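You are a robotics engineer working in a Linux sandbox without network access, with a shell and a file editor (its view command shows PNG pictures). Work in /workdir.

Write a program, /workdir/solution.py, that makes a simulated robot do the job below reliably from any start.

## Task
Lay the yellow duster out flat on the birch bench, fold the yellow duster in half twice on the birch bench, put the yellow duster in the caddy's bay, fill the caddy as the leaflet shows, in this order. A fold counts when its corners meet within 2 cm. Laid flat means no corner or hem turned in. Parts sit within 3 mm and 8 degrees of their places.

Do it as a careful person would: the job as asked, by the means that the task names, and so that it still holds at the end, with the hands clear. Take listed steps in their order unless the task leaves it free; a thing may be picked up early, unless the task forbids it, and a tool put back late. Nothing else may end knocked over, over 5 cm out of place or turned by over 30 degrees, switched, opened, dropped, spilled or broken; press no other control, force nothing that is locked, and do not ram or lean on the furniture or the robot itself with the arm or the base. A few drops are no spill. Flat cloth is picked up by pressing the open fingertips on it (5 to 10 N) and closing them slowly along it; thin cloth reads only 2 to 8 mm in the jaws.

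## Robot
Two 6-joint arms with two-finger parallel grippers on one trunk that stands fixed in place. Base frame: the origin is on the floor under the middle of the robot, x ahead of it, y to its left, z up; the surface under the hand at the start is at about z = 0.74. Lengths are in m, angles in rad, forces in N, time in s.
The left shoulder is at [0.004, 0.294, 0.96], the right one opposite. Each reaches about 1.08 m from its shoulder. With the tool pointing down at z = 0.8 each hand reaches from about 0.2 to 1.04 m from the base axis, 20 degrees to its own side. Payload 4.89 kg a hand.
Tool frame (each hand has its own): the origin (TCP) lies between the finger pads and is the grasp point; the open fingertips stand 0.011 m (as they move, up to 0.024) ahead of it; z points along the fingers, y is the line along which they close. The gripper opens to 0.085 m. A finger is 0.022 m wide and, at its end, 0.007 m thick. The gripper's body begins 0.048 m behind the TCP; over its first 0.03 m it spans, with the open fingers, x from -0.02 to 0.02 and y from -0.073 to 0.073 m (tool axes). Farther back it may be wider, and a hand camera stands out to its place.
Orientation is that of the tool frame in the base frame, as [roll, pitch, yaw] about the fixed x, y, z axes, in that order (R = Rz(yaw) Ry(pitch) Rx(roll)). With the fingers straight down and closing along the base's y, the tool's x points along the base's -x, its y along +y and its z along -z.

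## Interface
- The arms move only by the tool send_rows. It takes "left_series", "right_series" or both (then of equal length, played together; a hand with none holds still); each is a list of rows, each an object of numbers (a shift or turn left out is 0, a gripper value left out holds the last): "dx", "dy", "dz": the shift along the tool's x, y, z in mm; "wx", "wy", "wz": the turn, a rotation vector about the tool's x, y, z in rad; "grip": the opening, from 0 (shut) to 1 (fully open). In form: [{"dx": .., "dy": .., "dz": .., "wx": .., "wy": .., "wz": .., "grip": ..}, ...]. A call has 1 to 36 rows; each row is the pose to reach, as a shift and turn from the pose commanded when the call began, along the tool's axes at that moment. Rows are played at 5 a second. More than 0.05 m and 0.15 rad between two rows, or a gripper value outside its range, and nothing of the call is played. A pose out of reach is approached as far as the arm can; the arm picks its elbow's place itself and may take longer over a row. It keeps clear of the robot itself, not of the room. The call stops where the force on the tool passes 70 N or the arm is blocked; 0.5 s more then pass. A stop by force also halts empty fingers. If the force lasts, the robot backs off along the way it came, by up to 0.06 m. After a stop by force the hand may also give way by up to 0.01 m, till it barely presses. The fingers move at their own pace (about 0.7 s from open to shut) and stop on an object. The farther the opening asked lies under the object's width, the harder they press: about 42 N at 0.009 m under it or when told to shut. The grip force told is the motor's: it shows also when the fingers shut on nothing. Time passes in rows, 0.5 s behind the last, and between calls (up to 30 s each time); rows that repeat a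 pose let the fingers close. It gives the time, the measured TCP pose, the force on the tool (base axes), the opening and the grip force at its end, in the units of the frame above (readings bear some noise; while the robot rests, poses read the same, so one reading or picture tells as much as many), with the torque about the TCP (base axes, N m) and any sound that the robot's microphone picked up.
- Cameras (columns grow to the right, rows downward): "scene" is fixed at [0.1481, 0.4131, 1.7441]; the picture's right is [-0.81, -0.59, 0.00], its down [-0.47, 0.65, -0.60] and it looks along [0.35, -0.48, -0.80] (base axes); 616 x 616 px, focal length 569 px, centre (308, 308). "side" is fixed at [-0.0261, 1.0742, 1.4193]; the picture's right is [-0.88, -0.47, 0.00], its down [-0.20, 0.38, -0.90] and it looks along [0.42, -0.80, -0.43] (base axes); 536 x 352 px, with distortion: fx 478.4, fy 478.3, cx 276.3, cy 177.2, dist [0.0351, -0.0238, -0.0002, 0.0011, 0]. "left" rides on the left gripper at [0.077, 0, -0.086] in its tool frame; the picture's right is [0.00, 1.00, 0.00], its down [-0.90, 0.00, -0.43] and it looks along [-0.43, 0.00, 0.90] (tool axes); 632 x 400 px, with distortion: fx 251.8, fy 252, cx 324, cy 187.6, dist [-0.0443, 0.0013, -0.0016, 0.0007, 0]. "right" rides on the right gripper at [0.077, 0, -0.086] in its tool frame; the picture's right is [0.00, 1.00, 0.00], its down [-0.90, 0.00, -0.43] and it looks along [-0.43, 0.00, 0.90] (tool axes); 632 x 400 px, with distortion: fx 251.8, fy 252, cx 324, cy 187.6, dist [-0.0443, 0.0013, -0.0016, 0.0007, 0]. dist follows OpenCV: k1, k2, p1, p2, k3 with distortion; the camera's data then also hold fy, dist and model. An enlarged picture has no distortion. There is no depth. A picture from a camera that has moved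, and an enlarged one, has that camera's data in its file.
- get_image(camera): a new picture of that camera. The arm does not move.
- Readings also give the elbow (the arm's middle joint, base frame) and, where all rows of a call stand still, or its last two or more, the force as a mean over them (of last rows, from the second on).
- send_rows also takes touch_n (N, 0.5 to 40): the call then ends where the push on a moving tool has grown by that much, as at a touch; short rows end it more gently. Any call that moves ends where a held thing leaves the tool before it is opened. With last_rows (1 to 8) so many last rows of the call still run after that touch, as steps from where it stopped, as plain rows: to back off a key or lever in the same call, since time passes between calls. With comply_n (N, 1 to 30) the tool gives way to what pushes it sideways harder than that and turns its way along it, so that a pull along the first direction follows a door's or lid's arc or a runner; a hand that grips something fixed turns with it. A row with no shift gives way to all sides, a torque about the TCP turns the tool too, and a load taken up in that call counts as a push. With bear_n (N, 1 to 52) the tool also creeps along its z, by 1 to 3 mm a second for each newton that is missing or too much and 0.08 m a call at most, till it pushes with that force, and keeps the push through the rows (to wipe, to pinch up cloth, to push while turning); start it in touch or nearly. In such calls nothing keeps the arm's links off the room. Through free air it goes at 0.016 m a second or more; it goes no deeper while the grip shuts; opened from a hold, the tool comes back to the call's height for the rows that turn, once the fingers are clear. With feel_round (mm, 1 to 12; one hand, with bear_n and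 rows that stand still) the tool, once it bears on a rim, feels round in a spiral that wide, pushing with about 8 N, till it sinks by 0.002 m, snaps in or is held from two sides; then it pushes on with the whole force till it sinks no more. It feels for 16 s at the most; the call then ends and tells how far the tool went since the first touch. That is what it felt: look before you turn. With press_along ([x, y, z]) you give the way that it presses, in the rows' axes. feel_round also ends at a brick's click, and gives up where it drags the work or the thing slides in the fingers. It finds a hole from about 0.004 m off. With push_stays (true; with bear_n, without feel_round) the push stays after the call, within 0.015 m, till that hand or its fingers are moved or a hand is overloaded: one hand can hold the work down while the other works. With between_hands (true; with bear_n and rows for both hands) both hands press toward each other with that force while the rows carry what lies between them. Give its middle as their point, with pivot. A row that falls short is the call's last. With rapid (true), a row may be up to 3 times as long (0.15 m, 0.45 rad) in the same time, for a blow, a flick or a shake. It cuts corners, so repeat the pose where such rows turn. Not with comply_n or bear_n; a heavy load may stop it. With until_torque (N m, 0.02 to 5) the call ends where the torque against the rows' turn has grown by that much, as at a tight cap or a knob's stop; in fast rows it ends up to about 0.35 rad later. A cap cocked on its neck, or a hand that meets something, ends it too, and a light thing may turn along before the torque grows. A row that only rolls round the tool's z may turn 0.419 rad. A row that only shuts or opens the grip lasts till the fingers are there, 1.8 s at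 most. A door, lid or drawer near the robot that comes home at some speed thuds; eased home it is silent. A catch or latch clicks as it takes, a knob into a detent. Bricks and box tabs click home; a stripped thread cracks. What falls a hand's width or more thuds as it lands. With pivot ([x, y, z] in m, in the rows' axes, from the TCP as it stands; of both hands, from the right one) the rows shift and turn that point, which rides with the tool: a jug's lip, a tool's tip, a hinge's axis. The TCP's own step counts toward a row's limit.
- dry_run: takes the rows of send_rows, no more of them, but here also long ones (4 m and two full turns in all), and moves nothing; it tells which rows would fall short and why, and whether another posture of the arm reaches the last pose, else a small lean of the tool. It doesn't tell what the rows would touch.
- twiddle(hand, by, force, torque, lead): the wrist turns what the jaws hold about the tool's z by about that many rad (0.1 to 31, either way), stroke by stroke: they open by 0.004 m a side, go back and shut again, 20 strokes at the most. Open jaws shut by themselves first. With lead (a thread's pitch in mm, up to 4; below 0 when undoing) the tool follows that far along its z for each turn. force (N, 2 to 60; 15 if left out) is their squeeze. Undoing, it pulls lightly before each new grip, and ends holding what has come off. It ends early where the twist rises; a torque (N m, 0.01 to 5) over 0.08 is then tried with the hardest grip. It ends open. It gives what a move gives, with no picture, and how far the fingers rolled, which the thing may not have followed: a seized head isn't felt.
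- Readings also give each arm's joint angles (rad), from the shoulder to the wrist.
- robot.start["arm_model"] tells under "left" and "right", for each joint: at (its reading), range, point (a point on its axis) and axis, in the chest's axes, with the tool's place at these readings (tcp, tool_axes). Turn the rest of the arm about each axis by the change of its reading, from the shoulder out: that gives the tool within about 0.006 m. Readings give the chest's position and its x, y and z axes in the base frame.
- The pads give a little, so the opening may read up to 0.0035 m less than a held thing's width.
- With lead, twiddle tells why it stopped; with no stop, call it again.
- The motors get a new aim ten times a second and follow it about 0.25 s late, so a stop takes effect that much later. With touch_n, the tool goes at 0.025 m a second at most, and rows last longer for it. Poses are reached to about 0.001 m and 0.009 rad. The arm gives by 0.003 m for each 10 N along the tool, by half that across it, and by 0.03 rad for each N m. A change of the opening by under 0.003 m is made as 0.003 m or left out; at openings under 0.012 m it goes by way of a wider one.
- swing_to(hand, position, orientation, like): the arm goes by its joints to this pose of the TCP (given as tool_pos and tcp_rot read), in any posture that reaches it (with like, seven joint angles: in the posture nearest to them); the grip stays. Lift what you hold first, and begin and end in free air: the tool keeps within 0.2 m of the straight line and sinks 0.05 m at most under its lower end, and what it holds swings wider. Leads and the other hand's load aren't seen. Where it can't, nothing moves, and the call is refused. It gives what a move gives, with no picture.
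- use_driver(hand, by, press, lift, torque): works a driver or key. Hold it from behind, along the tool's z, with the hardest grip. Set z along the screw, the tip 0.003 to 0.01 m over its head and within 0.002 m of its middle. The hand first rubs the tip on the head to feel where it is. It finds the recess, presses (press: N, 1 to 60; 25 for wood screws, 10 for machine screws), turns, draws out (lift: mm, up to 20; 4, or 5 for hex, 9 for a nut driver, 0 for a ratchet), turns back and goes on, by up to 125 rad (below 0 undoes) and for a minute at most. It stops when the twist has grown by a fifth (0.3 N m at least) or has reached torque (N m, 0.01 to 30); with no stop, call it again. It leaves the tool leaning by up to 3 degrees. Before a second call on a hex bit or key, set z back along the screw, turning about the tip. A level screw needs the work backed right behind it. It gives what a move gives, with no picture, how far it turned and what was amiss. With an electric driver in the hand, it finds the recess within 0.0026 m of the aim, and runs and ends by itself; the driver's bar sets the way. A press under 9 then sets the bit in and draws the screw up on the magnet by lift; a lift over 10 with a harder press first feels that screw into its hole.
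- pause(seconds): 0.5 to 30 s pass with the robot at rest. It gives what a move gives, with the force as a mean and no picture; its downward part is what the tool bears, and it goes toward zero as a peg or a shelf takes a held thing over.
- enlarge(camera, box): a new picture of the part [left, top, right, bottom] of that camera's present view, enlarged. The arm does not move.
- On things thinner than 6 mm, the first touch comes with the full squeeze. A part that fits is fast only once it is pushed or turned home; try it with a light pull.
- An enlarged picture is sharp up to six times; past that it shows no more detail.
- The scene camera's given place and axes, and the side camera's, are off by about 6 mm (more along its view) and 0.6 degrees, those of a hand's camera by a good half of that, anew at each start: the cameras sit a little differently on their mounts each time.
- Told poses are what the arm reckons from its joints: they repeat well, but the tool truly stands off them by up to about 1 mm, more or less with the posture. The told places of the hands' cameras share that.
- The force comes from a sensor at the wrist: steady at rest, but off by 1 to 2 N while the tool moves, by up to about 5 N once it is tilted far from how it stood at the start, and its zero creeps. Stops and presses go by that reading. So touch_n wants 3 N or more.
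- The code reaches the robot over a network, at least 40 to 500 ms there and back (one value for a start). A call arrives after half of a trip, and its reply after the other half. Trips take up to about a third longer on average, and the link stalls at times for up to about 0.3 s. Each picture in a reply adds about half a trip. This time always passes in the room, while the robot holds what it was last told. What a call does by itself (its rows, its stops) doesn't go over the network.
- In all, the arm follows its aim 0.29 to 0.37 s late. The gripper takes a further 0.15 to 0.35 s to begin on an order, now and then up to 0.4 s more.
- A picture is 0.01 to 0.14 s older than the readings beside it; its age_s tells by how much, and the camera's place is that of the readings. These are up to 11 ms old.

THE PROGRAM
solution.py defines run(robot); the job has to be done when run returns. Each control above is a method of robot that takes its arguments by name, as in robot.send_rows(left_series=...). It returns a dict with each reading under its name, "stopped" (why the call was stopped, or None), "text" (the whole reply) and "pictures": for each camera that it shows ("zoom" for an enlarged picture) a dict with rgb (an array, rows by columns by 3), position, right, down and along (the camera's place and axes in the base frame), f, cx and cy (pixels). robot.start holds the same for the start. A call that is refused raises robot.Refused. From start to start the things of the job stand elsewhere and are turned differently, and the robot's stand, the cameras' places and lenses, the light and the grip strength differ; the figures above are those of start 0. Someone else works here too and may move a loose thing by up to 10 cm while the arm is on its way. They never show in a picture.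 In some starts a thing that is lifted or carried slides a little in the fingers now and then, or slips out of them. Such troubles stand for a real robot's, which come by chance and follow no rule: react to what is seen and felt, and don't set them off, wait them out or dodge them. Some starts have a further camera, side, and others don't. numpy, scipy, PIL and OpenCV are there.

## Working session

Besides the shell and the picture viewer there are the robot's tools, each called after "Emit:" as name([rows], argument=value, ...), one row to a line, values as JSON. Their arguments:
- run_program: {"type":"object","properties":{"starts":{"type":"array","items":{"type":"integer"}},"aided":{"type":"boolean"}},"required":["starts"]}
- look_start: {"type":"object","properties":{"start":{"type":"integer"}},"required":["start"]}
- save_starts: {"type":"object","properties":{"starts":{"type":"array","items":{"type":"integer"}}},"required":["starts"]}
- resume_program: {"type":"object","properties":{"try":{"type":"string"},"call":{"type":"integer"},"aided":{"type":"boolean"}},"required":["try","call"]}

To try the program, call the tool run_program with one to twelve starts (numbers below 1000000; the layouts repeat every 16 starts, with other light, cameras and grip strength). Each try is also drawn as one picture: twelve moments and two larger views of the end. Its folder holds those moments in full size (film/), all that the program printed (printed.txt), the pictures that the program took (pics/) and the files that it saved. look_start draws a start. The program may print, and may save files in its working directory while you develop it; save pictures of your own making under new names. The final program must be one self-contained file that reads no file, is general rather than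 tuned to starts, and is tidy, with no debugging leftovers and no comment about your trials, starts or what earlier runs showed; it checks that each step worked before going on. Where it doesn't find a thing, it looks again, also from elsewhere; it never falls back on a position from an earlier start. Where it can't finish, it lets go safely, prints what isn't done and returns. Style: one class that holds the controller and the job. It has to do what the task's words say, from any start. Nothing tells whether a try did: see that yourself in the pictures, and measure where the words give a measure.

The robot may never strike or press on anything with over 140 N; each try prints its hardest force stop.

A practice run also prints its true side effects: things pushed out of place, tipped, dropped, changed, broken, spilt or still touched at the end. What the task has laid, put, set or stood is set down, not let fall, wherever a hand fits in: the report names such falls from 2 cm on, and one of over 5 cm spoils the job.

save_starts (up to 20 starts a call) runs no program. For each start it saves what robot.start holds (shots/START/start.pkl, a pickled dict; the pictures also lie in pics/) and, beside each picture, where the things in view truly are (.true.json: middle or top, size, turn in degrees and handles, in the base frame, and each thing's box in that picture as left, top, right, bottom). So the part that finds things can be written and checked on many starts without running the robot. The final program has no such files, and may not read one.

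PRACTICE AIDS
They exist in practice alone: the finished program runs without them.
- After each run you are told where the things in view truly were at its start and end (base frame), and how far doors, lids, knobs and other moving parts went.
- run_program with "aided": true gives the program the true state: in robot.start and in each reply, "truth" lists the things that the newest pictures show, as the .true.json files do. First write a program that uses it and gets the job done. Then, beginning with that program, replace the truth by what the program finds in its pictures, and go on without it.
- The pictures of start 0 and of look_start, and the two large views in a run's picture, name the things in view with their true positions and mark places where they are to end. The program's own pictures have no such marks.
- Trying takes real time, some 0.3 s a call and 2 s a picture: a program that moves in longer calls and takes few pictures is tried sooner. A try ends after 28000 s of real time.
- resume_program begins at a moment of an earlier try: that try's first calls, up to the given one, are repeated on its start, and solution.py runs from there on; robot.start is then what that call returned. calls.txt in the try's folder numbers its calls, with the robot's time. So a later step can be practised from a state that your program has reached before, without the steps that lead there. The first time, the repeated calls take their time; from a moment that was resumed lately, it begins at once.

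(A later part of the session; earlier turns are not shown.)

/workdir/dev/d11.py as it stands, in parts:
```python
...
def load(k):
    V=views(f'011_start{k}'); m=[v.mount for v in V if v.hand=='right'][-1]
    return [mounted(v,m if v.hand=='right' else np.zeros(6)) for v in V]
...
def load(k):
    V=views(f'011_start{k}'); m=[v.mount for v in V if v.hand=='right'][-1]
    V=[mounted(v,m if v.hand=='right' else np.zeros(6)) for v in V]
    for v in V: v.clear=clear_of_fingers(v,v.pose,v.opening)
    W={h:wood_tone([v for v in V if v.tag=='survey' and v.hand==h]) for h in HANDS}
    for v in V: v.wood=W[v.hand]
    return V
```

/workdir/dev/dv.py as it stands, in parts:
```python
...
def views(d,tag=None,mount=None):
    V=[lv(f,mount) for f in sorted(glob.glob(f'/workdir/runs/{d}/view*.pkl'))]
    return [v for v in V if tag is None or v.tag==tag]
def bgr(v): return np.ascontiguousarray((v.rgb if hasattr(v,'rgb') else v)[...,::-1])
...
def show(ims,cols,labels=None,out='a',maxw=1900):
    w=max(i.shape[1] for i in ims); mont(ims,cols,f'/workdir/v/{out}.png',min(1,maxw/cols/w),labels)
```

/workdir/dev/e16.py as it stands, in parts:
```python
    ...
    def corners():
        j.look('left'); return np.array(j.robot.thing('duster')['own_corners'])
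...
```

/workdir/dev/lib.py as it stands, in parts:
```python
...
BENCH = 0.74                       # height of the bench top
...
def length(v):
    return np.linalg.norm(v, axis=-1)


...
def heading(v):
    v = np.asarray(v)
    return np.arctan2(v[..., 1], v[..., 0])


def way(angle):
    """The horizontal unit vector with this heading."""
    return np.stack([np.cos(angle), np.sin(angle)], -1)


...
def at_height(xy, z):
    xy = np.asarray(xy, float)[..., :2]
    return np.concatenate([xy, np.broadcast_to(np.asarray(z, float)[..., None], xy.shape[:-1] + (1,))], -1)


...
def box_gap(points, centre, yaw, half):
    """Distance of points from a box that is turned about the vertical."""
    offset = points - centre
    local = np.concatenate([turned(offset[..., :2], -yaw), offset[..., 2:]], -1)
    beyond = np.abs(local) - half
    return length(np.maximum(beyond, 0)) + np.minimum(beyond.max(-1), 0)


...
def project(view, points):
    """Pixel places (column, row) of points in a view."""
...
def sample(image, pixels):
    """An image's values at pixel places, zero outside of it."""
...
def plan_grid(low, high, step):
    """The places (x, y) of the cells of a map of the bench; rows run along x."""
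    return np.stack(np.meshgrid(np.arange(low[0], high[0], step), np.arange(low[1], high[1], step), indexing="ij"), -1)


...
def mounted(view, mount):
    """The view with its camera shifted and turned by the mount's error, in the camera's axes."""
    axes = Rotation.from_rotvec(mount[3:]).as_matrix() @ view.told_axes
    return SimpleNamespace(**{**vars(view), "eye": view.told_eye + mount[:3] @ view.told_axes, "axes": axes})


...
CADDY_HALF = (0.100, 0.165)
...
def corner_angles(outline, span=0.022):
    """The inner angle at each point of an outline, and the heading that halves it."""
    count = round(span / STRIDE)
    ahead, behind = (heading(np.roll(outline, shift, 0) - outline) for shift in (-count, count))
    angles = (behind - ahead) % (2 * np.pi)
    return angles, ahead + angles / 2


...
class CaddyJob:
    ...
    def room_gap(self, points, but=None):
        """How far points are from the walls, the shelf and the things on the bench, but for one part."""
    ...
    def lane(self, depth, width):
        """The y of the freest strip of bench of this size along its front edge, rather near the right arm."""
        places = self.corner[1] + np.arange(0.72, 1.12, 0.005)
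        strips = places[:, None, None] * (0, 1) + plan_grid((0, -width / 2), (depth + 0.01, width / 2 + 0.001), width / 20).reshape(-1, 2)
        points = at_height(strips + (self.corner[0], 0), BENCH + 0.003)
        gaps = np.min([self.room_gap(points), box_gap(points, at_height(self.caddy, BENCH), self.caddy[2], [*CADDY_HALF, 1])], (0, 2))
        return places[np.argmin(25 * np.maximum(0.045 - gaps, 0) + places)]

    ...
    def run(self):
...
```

```bash
cd /workdir/dev; cat vc.py; cat t57.py; cat dv.py | head -40
```

```text
from dv import *
import os
def states(d):
    V=views(d); out=[]
    for v in V: v.__dict__.update(vars(mounted(v,v.mount)))
    for tag in sorted({v.tag for v in V if v.tag[:2] in('it','fo')},key=lambda t:[v.tag for v in V].index(t)):
        W=[v for v in V if v.tag==tag]; f=W[-1].file.replace('view','note')
        out.append((tag,W,pickle.load(open(f,'rb')) if os.path.exists(f) else None))
    return out
def draw(W,note,half=0.19,hems=False):
    t=thing(W[0],'duster'); c=np.array(t['centre'][:2]); g=plan_grid(c-half,c+half,0.001)
    v=W[0]; im=bgr(sample(v.rgb,project(v,at_height(g,0.742))))[::-1,::-1].copy()
    P=lambda p:tuple(np.round((c+half-np.array(p[:2]))*1000-1).astype(int)[::-1])
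    try:
        D=trace_duster(W[-4:],g,0.74); o,s=D.outline,D.thickness; im=bgr(sample(W[1].rgb,project(W[1],at_height(g,0.742))))[::-1,::-1].copy() if 0 else im
        for p,e in zip(o,s): cv2.circle(im,P(p),1,(0,255,0) if e<0.0025 else (255,255,0) if e<0.0045 else (255,0,0) if e<0.0085 else (0,0,255),-1)
        if hems: note=dict(hem=find_hems(D)[0][1],pinches={})
    except Exception as e: print(e)
    for k,p in enumerate(t['own_corners']):
        cv2.circle(im,P(p),5,(255,255,255) if p[2]<0.744 else (255,0,255),1); cv2.putText(im,str(k),tuple(np.array(P(p))+6),0,0.45,(255,255,255),1)
    if note:
        if 'hem' in note: cv2.line(im,P(note['hem'][0][0]),P(note['hem'][1][0]),(0,0,0),1)
        for h,p in note['pinches'].items():
            q=p[:3]+0.022*axes_of(p)[:,2]; y=axes_of(p)[:,1]*0.02; cv2.line(im,P(q-y),P(q+y),(0,0,0),3); cv2.putText(im,h[0],P(q),0,0.5,(0,255,255),1)
    return im,t['lies_open']
if __name__=='__main__':
    ims=[];lab=[]
    for d in sys.argv[2:]:
        last=None
        for tag,W,note in states(d):
            t=thing(W[0],'duster')
            if not t: continue
            last=t['own_corners']
            im,o=draw(W,note); ims.append(im); lab.append(f'{d} {tag} {o}')
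    show(ims,int(sys.argv[1]),lab)
from dv import *
import re
def sides(d):
    o=d.outline; c=d.corners; idx=length(o[:,None]-c).argmin(0); out={}
    for k in range(4):
        a,b=idx[k],idx[(k+1)%4]; n=(b-a)%len(o); I=(a+np.arange(n))%len(o)
        h=heading(c[(k+1)%4]-c[k]); name='RFLN'[int(np.round(h/(np.pi/2)))%4]
        if len(I)>12: out[name]=[np.median(t)*1000 for t in np.array_split(d.thickness[I][3:-3],4)]
    return out
H=lambda v:''.join('%x'%min(15,max(0,round(x))) for x in v)
rows=[]
for run in sorted(glob.glob('/workdir/runs/050_*')+glob.glob('/workdir/runs/045_*')+glob.glob('/workdir/runs/053_*')):
    L=open(run+'/log.txt').read().split('SHAPE')
    S=[pickle.load(open(f,'rb')) for f in sorted(glob.glob(run+'/shape_it*.pkl'),key=lambda f:int(re.findall(r'it(\d+)',f)[0]))]
    notes={}
    for f in glob.glob(run+'/note*.pkl'): notes[pickle.load(open(f.replace('note','view'),'rb'))['tag']]=pickle.load(open(f,'rb'))
    for (tag,steps,t,d),(tag2,_,t2,d2) in zip(S,S[1:]):
        if tag not in notes or not t or not t2 or t['lies_open']<.72: continue
        seg=[l for l in L if l.startswith(' '+tag+' ')][0]
        st=re.search(r'stretch (\S+) (\S+) (\S+)',seg); pl=re.search(r"splay \{'left': (\S+), 'right': (\S+)\} first (\S+) .*course (\d) (\w)",seg)
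        if not st or not pl or pl[5]!='E': continue
        first=float(pl[3]); kind='RFLN'[int(np.round(first/(np.pi/2)))%4]; A,B=sides(d),sides(d2); order='RFLN'; k=order.index(kind)
        before={'left':order[(k+1)%4],'right':order[(k-1)%4]}; txt=''
        for h,after in (('left','L'),('right','R')):
            p=notes[tag]['pinches'][h]; q=backed(p,-tip_reach(PINCH))[:2]; C=np.array(t['own_corners'])[:,:2]; c=C[length(C-q).argmin()]
            off=turned(q-c,-first)*1000; off[0]*=-1 if h=='left' else 1
            tw=wrap(2*(p[3]-first-np.pi/2))/2*(1 if h=='left' else -1); ln=p[4:]@way(first+np.pi/2)
            ci=length(C-q).argmin(); a=A.get(before[h],[9]*4); b=B.get(after,[9]*4)
            if 20<off[0]<40 and 0<off[1]<32 and max(a[1:3])<5.5: rows.append((kind,before[h],int(ci)%2,round(ln,1),np.mean(b[1:3])>5.5,run[-3:]+tag,H(b),off[1].round(),pl[1] if h=='left' else pl[2],round(1000*(float(st[3])-float(st[1])))))

import collections
G=collections.defaultdict(list)
for r in rows: G[r[:3]].append(r)
for k in sorted(G): print(k,sum(r[4] for r in G[k]),len(G[k]),' '.join('%s%s/%.0f/%s/%d'%('*' if r[4] else '',r[3],r[7],r[8][:3],r[9]) for r in G[k]))
from lib import *
import pickle,glob,sys,json,time,os
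sys.path.append('/workdir'); from mont import mont
np.set_printoptions(precision=4,suppress=True,linewidth=200)
def lv(f,mount=np.zeros(6)):
    d=pickle.load(open(f,'rb')); d['rgb']=cv2.imdecode(d['rgb'],1); d['file']=f
    v=SimpleNamespace(**d)
    return v if mount is None else mounted(v,mount)
def views(d,tag=None,mount=None):
    V=[lv(f,mount) for f in sorted(glob.glob(f'/workdir/runs/{d}/view*.pkl'))]
    return [v for v in V if tag is None or v.tag==tag]
def bgr(v): return np.ascontiguousarray((v.rgb if hasattr(v,'rgb') else v)[...,::-1])
def thing(v,n):
    t=[t for t in v.truth if n in t['name']]; return t[0] if t else None
def show(ims,cols,labels=None,out='a',maxw=1900):
    w=max(i.shape[1] for i in ims); mont(ims,cols,f'/workdir/v/{out}.png',min(1,maxw/cols/w),labels)
```

```bash
cd /workdir/dev; cat > vn.py <<'E'
from vc import *
import re
# vn.py COLS lo hi run...  states with share in a range, from the slanted view
ims=[];lab=[]; lo,hi=map(float,sys.argv[2:4])
for d in sorted(sum([glob.glob('/workdir/runs/%s*'%r) for r in sys.argv[4:]],[])):
    S={}
    for f in glob.glob(d+'/shape_it*.pkl'):
        tag,steps,t,D=pickle.load(open(f,'rb'))
        if lo<D.share<hi and steps==0 and t: S[tag]=(t,D)
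    if not S: continue
    V=views(d.split('/')[-1])
    for tag in sorted(S,key=lambda t:int(t[2:])):
        t,D=S[tag]; W=[mounted(v,v.mount) for v in V if v.tag==tag][-4:]
        c=D.corners.mean(0); half=.16; g=plan_grid(c-half,c+half,0.0013); v=W[0]
        im=bgr(sample(v.rgb,project(v,at_height(g,0.742)))).astype(np.float32)[::-1,::-1]
        im=np.uint8(np.clip(im+2*(im-cv2.GaussianBlur(im,(0,0),6)),0,255))
        P=lambda p:tuple(np.round((c+half-np.array(p[:2]))/.0013-1).astype(int)[::-1].tolist())
        for p,e in zip(D.outline[::2],D.thickness[::2]): cv2.circle(im,P(c+(p-c)*1.04),1,(0,255,0) if e<0.0025 else (255,255,0) if e<0.0045 else (255,0,0) if e<0.0085 else (0,0,255),-1)
        for k,p in enumerate(t['own_corners']): cv2.circle(im,P(p),4,(255,255,255) if p[2]<0.7428 else (255,0,255),1)
        ims.append(im); lab.append('%s %s %.2f g%.0f'%(d[-3:],tag[2:],D.share,D.gap*1000))
show(ims,int(sys.argv[1]),lab,maxw=1980)
E
timeout 300 python3 -u vn.py 8 0.80 0.99 053
```

```text
(no output)
```

View /workdir/v/a.png

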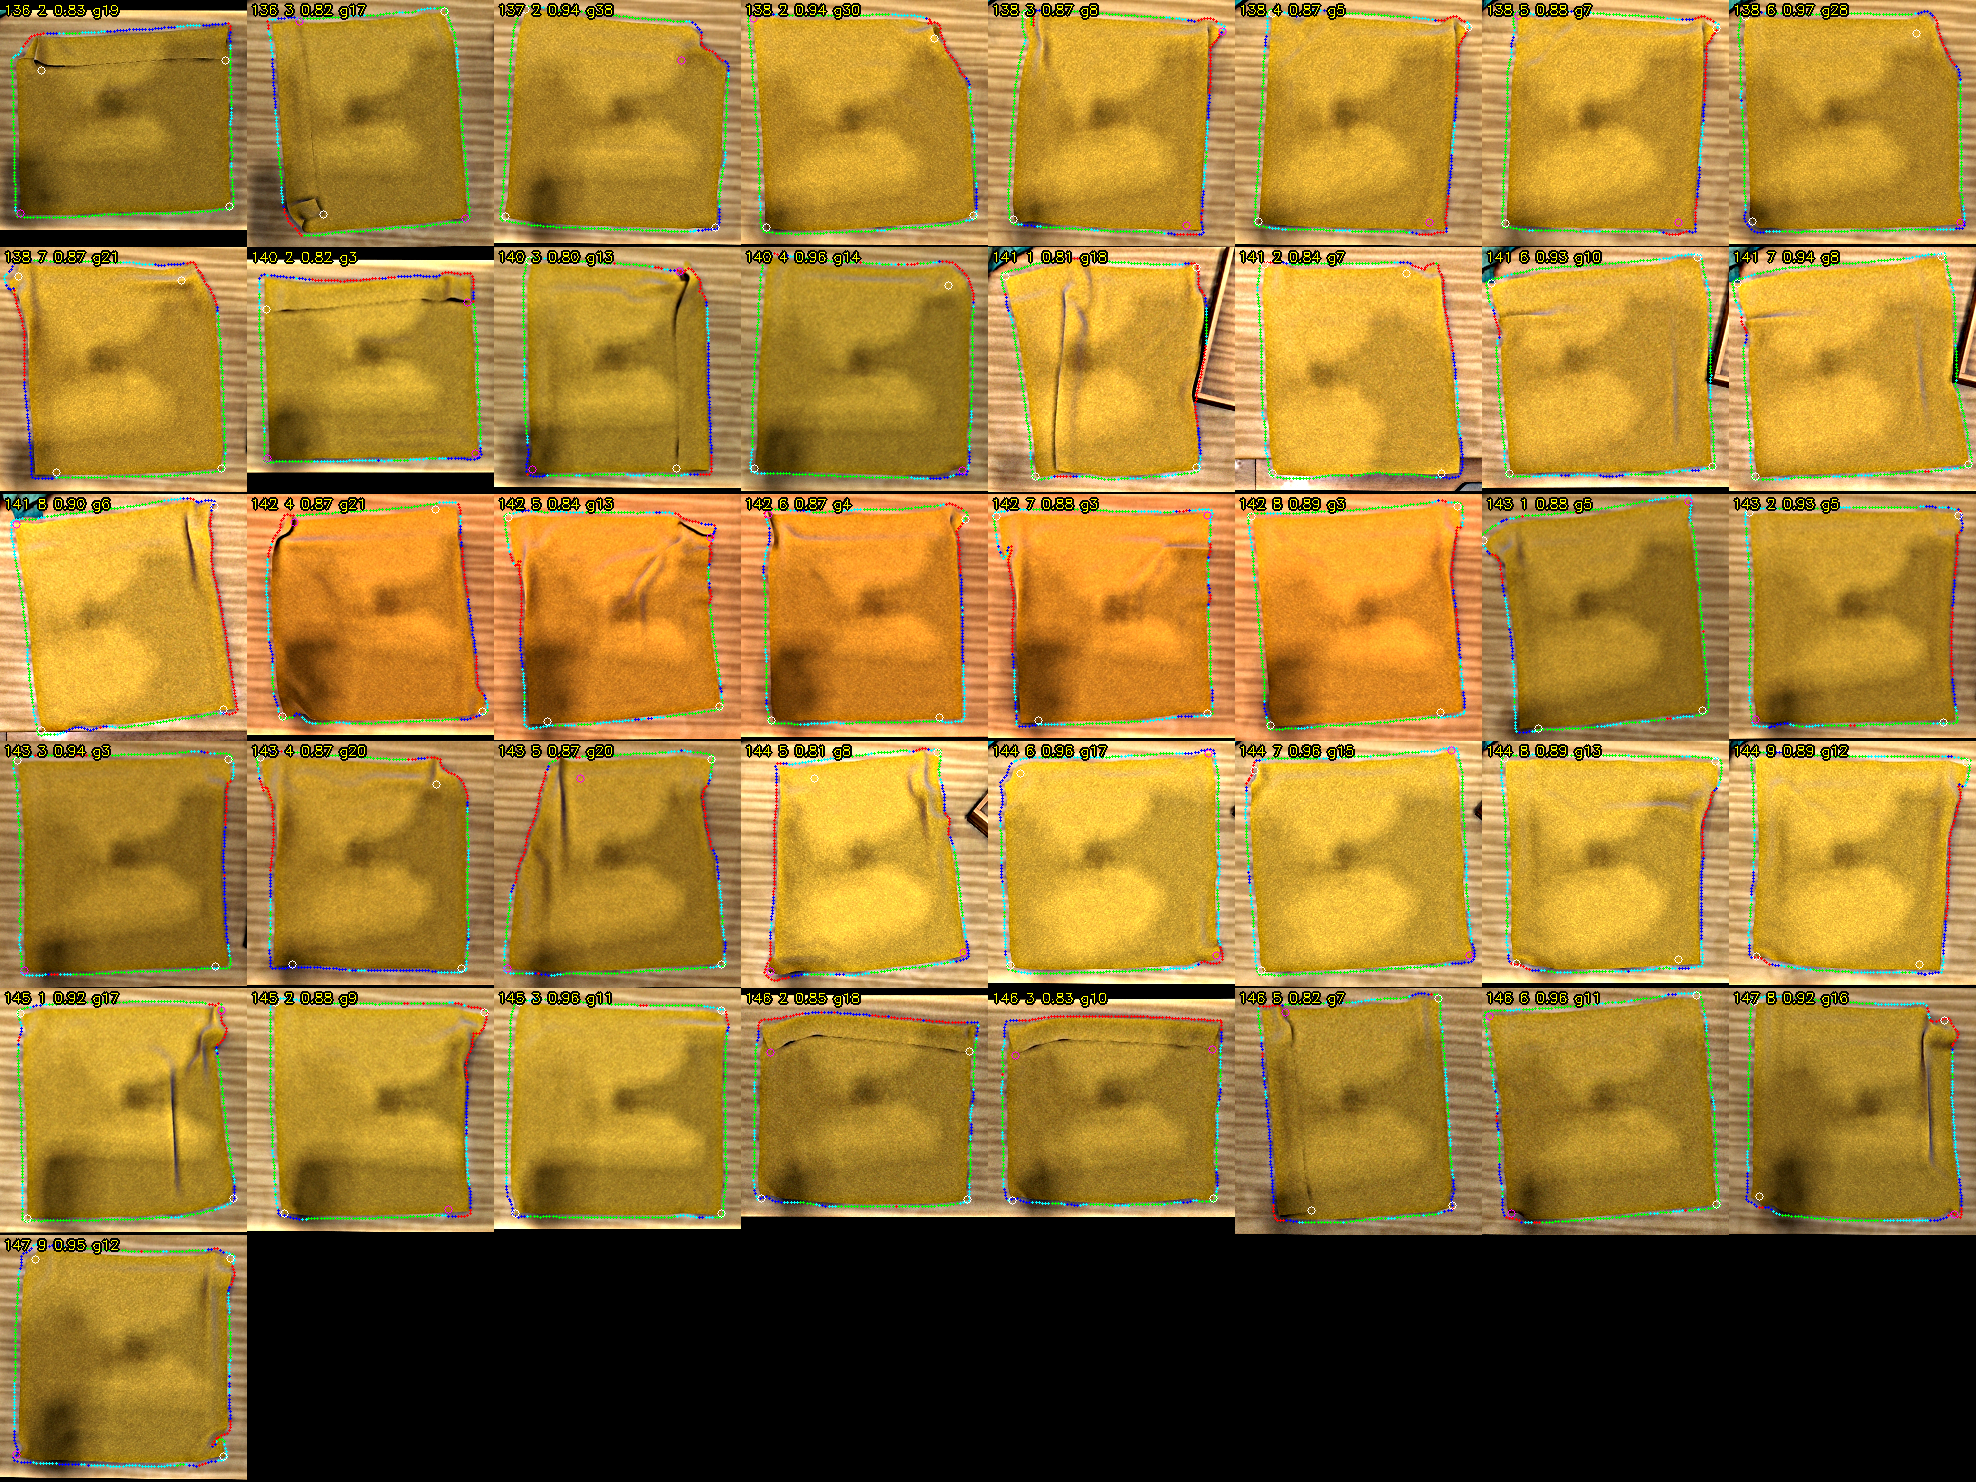

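```bash
cd /workdir/dev; cat > t59.py <<'E'
from dv import *
import re
class J(CaddyJob):
    def __init__(s,S):
        s.corner,s.caddy,s.board=S['corner'],S['caddy'],S['board']; s.blocks={k:spatial.ConvexHull(p) for k,p in S['blocks'].items()}; s.parts=[]
seen=set()
for d in sorted(glob.glob('/workdir/runs/053_*')+glob.glob('/workdir/runs/050_*')):
    k=int(d.split('start')[1])%16
    if k in seen: continue
    seen.add(k); v=pickle.load(open(sorted(glob.glob(d+'/view*.pkl'))[22],'rb')); j=J(v['state'])
    y=j.lane(.303,.295); out=[]
    for depth in(.3,.27):
        P=plan_grid((0.015,-.1375),(depth+.001,.138),.01).reshape(-1,2)+(j.corner[0],y)
        free=lambda s:min(j.room_gap(at_height(P+(0,s),BENCH+.003)).min(),box_gap(at_height(P+(0,s),BENCH+.003),at_height(j.caddy,BENCH),j.caddy[2],[*CADDY_HALF,1]).min())>0
        out.append([next((round(s*1000) for s in np.arange(0,.3,.005) if not free(sg*s)),300) for sg in(1,-1)])
    H=j.blocks['shirt'].points; H=H[H[:,2]<BENCH+.01]
    print(k,d[-3:],j.corner,'lane %.3f (%.3f)'%(y,y-j.corner[1]),'room left/right',out,'shirt nearest',(H[H[:,0].argmin(),:2]-j.corner).round(3),'caddy',(j.caddy-(*j.corner,0)).round(2))
E
timeout 300 python3 -u t59.py | sort -n
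```

```text
0 128 [ 0.276 -0.586] lane 0.399 (0.985) room left/right [[45, 20], [300, 20]] shirt nearest [0.284 1.172] caddy [0.21 0.64 5.59]
1 129 [ 0.376 -0.584] lane 0.271 (0.855) room left/right [[170, 60], [300, 60]] shirt nearest [0.28  1.172] caddy [0.22 0.55 4.65]
2 130 [ 0.274 -0.584] lane 0.326 (0.910) room left/right [[120, 60], [300, 65]] shirt nearest [0.284 1.172] caddy [0.2  0.6  4.83]
3 131 [ 0.376 -0.584] lane 0.271 (0.855) room left/right [[170, 60], [300, 60]] shirt nearest [0.28  1.172] caddy [0.2  0.55 4.68]
4 132 [ 0.374 -0.632] lane 0.308 (0.940) room left/right [[80, 45], [300, 50]] shirt nearest [0.28  1.168] caddy [0.21 0.65 4.8 ]
5 133 [ 0.374 -0.586] lane 0.319 (0.905) room left/right [[120, 60], [300, 60]] shirt nearest [0.28  1.172] caddy [0.22 0.61 4.72]
6 134 [ 0.274 -0.584] lane 0.341 (0.925) room left/right [[105, 60], [300, 60]] shirt nearest [0.284 1.172] caddy [0.21 0.61 4.56]
7 135 [ 0.326 -0.584] lane 0.296 (0.880) room left/right [[140, 60], [300, 60]] shirt nearest [0.28  1.168] caddy [0.22 0.58 1.51]
8 136 [ 0.326 -0.682] lane 0.278 (0.960) room left/right [[65, 35], [300, 40]] shirt nearest [0.28  1.172] caddy [0.22 0.61 3.26]
9 137 [ 0.374 -0.584] lane 0.281 (0.865) room left/right [[160, 60], [300, 60]] shirt nearest [0.28  1.172] caddy [0.19 0.57 4.76]
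10 138 [ 0.274 -0.632] lane 0.323 (0.955) room left/right [[75, 35], [300, 35]] shirt nearest [0.284 1.172] caddy [0.15 0.61 3.07]
11 139 [ 0.274 -0.586] lane 0.309 (0.895) room left/right [[135, 60], [300, 60]] shirt nearest [0.284 1.172] caddy [0.21 0.59 4.63]
12 124 [ 0.376 -0.634] lane 0.296 (0.930) room left/right [[95, 50], [300, 55]] shirt nearest [0.28  1.172] caddy [0.19 0.64 4.79]
13 125 [ 0.324 -0.634] lane 0.366 (1.000) room left/right [[25, 5], [300, 5]] shirt nearest [0.28  1.172] caddy [0.21 0.67 5.67]
14 126 [ 0.374 -0.636] lane 0.229 (0.865) room left/right [[160, 60], [300, 60]] shirt nearest [0.28  1.172] caddy [0.22 0.57 4.72]
15 127 [ 0.324 -0.582] lane 0.358 (0.940) room left/right [[90, 45], [300, 45]] shirt nearest [0.284 1.172] caddy [0.21 0.64 4.56]
```

```bash
cd /workdir/dev; time timeout 500 python3 -u cs4.py "drag=.11" "turn=-.4" "turn=-.4,high=.05"
```

```text
['drag=.11 0.00', 'drag=.11 0.06', 'drag=.11 0.00', 'drag=.11 0.04', 'turn=-.4 0.01', 'turn=-.4 0.00', 'turn=-.4 0.00', 'turn=-.4 0.02', 'turn=-.4,high=.05 0.00', 'turn=-.4,high=.05 0.00', 'turn=-.4,high=.05 0.00', 'turn=-.4,high=.05 0.04']
real	0m54.869s
user	1m41.066s
sys	0m0.256s
```

View /workdir/v/a.png

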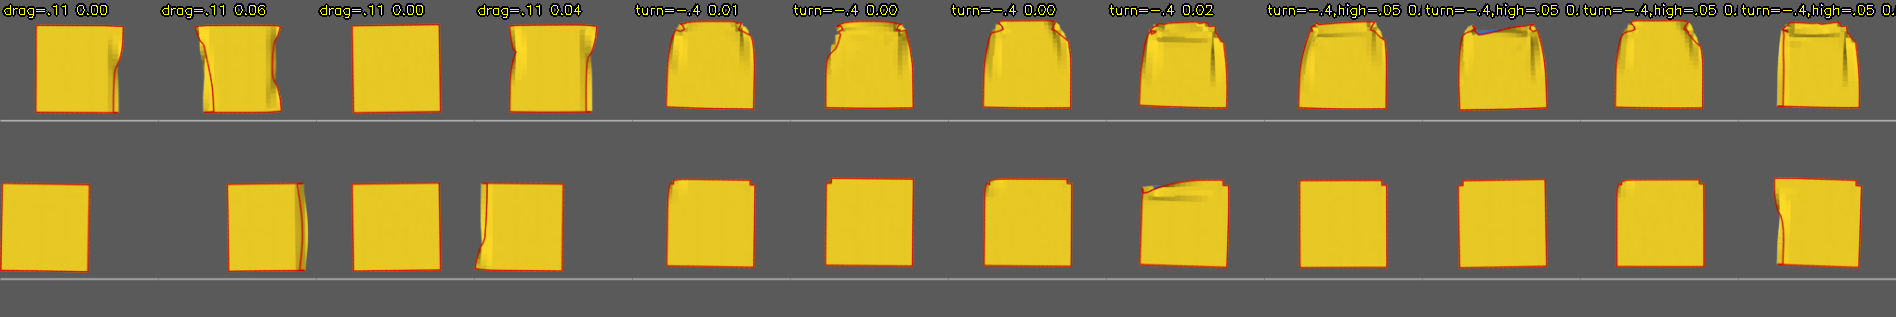

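```bash
cd /workdir/dev; cat > t60.py <<'E'
from dv import *
import re
for d in sorted(glob.glob('/workdir/runs/053_*')+glob.glob('/workdir/runs/050_*')):
    out=[]
    for f in sorted(glob.glob(d+'/shape_it*.pkl'),key=lambda f:int(re.findall(r'it(\d+)',f)[0])):
        tag,steps,t,D=pickle.load(open(f,'rb'))
        if .72<D.share<.99 and steps==0:
            curled=np.clip((D.thickness-.003)/.005,0,1); inward=way(corner_angles(D.outline)[1])
            p=np.mean(curled[:,None]*inward,0); out.append('%s:%.2f g%.0f |%.2f| %d°'%(tag[2:],D.share,D.gap*1000,length(p),np.degrees(heading(p))))
    print(d[-3:],'  '.join(out))
E
timeout 200 python3 -u t60.py
```

```text
124 2:0.76 g24 |0.26| 176°  3:0.82 g12 |0.21| 92°  4:0.79 g15 |0.24| 167°  6:0.96 g14 |0.04| -131°  7:0.98 g10 |0.03| -148°
125 2:0.82 g24 |0.14| -93°  3:0.92 g47 |0.10| -80°  4:0.92 g14 |0.16| -100°
126 2:0.72 g8 |0.28| -178°  3:0.81 g14 |0.24| -174°  4:0.78 g16 |0.22| -111°
127 2:0.74 g27 |0.26| -167°  3:0.81 g13 |0.25| -77°  4:0.96 g10 |0.08| -23°
128 3:0.83 g18 |0.20| -115°  4:0.89 g6 |0.18| -72°
129 2:0.82 g9 |0.22| -174°  3:0.84 g8 |0.24| -81°  4:0.94 g22 |0.04| -110°  5:0.98 g16 |0.03| 10°
130 2:0.84 g19 |0.11| -168°  3:0.81 g15 |0.15| -109°
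131 3:0.91 g17 |0.17| 66°  4:0.90 g27 |0.19| -171°  5:0.92 g9 |0.21| -93°  6:0.90 g10 |0.12| -14°  7:0.91 g6 |0.15| 109°
132 2:0.81 g8 |0.15| -136°  3:0.85 g8 |0.21| -74°
133 3:0.80 g14 |0.13| -174°  4:0.72 g18 |0.08| 8°  5:0.90 g9 |0.18| -177°  6:0.84 g6 |0.26| -89°  7:0.88 g8 |0.20| 79°  8:0.86 g4 |0.21| 116°
134 1:0.94 g33 |0.05| -124°  2:0.88 g8 |0.12| 90°  3:0.89 g8 |0.16| -165°  4:0.93 g6 |0.16| 82°  5:0.93 g3 |0.16| 82°  6:0.91 g21 |0.22| -166°  7:0.83 g4 |0.06| -20°  8:0.87 g17 |0.09| 124°
135 1:0.81 g15 |0.13| -83°  2:0.90 g8 |0.15| 110°  3:0.85 g12 |0.14| 117°  4:0.78 g6 |0.13| -174°  5:0.80 g9 |0.18| -113°  6:0.75 g4 |0.13| -99°  7:0.86 g7 |0.21| 106°
136 2:0.83 g19 |0.13| 179°  3:0.82 g17 |0.09| -89°
137 2:0.94 g38 |0.08| 107°
138 2:0.94 g30 |0.13| 122°  3:0.87 g8 |0.15| 86°  4:0.87 g5 |0.20| 90°  5:0.88 g7 |0.18| 86°  6:0.97 g28 |0.08| 114°  7:0.87 g21 |0.17| -107°  8:0.73 g4 |0.28| -93°
139 4:0.74 g19 |0.22| 153°  5:0.73 g20 |0.09| 175°  6:0.73 g16 |0.22| 156°  7:0.75 g22 |0.11| 173°  8:0.78 g34 |0.04| -130°
140 2:0.82 g3 |0.21| 168°  3:0.80 g13 |0.13| 96°  4:0.96 g14 |0.08| 143°
141 1:0.81 g18 |0.18| 98°  2:0.84 g7 |0.19| 112°  6:0.93 g10 |0.05| -37°  7:0.94 g8 |0.04| -76°  8:0.90 g6 |0.26| 91°
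142 2:0.74 g20 |0.22| 134°  3:0.77 g10 |0.21| -150°  4:0.87 g21 |0.13| 106°  5:0.84 g13 |0.05| -126°  6:0.87 g4 |0.11| 105°  7:0.88 g3 |0.11| -83°  8:0.89 g3 |0.16| 91°
143 1:0.88 g5 |0.08| -75°  2:0.93 g5 |0.21| 88°  3:0.94 g3 |0.17| 93°  4:0.87 g20 |0.11| -75°  5:0.87 g20 |0.08| -152°
144 5:0.81 g8 |0.17| -91°  6:0.96 g17 |0.03| -105°  7:0.96 g15 |0.01| -88°  8:0.89 g13 |0.14| 60°  9:0.89 g12 |0.17| 66°
145 1:0.92 g17 |0.04| 105°  2:0.88 g9 |0.17| 84°  3:0.96 g11 |0.01| -47°
146 2:0.85 g18 |0.23| 179°  3:0.83 g10 |0.24| 176°  4:0.77 g7 |0.15| -72°  5:0.82 g7 |0.12| -93°  6:0.96 g11 |0.06| -66°
147 3:0.72 g23 |0.23| 76°  6:0.78 g15 |0.15| 176°  8:0.92 g16 |0.07| 72°  9:0.95 g12 |0.07| 48°
```

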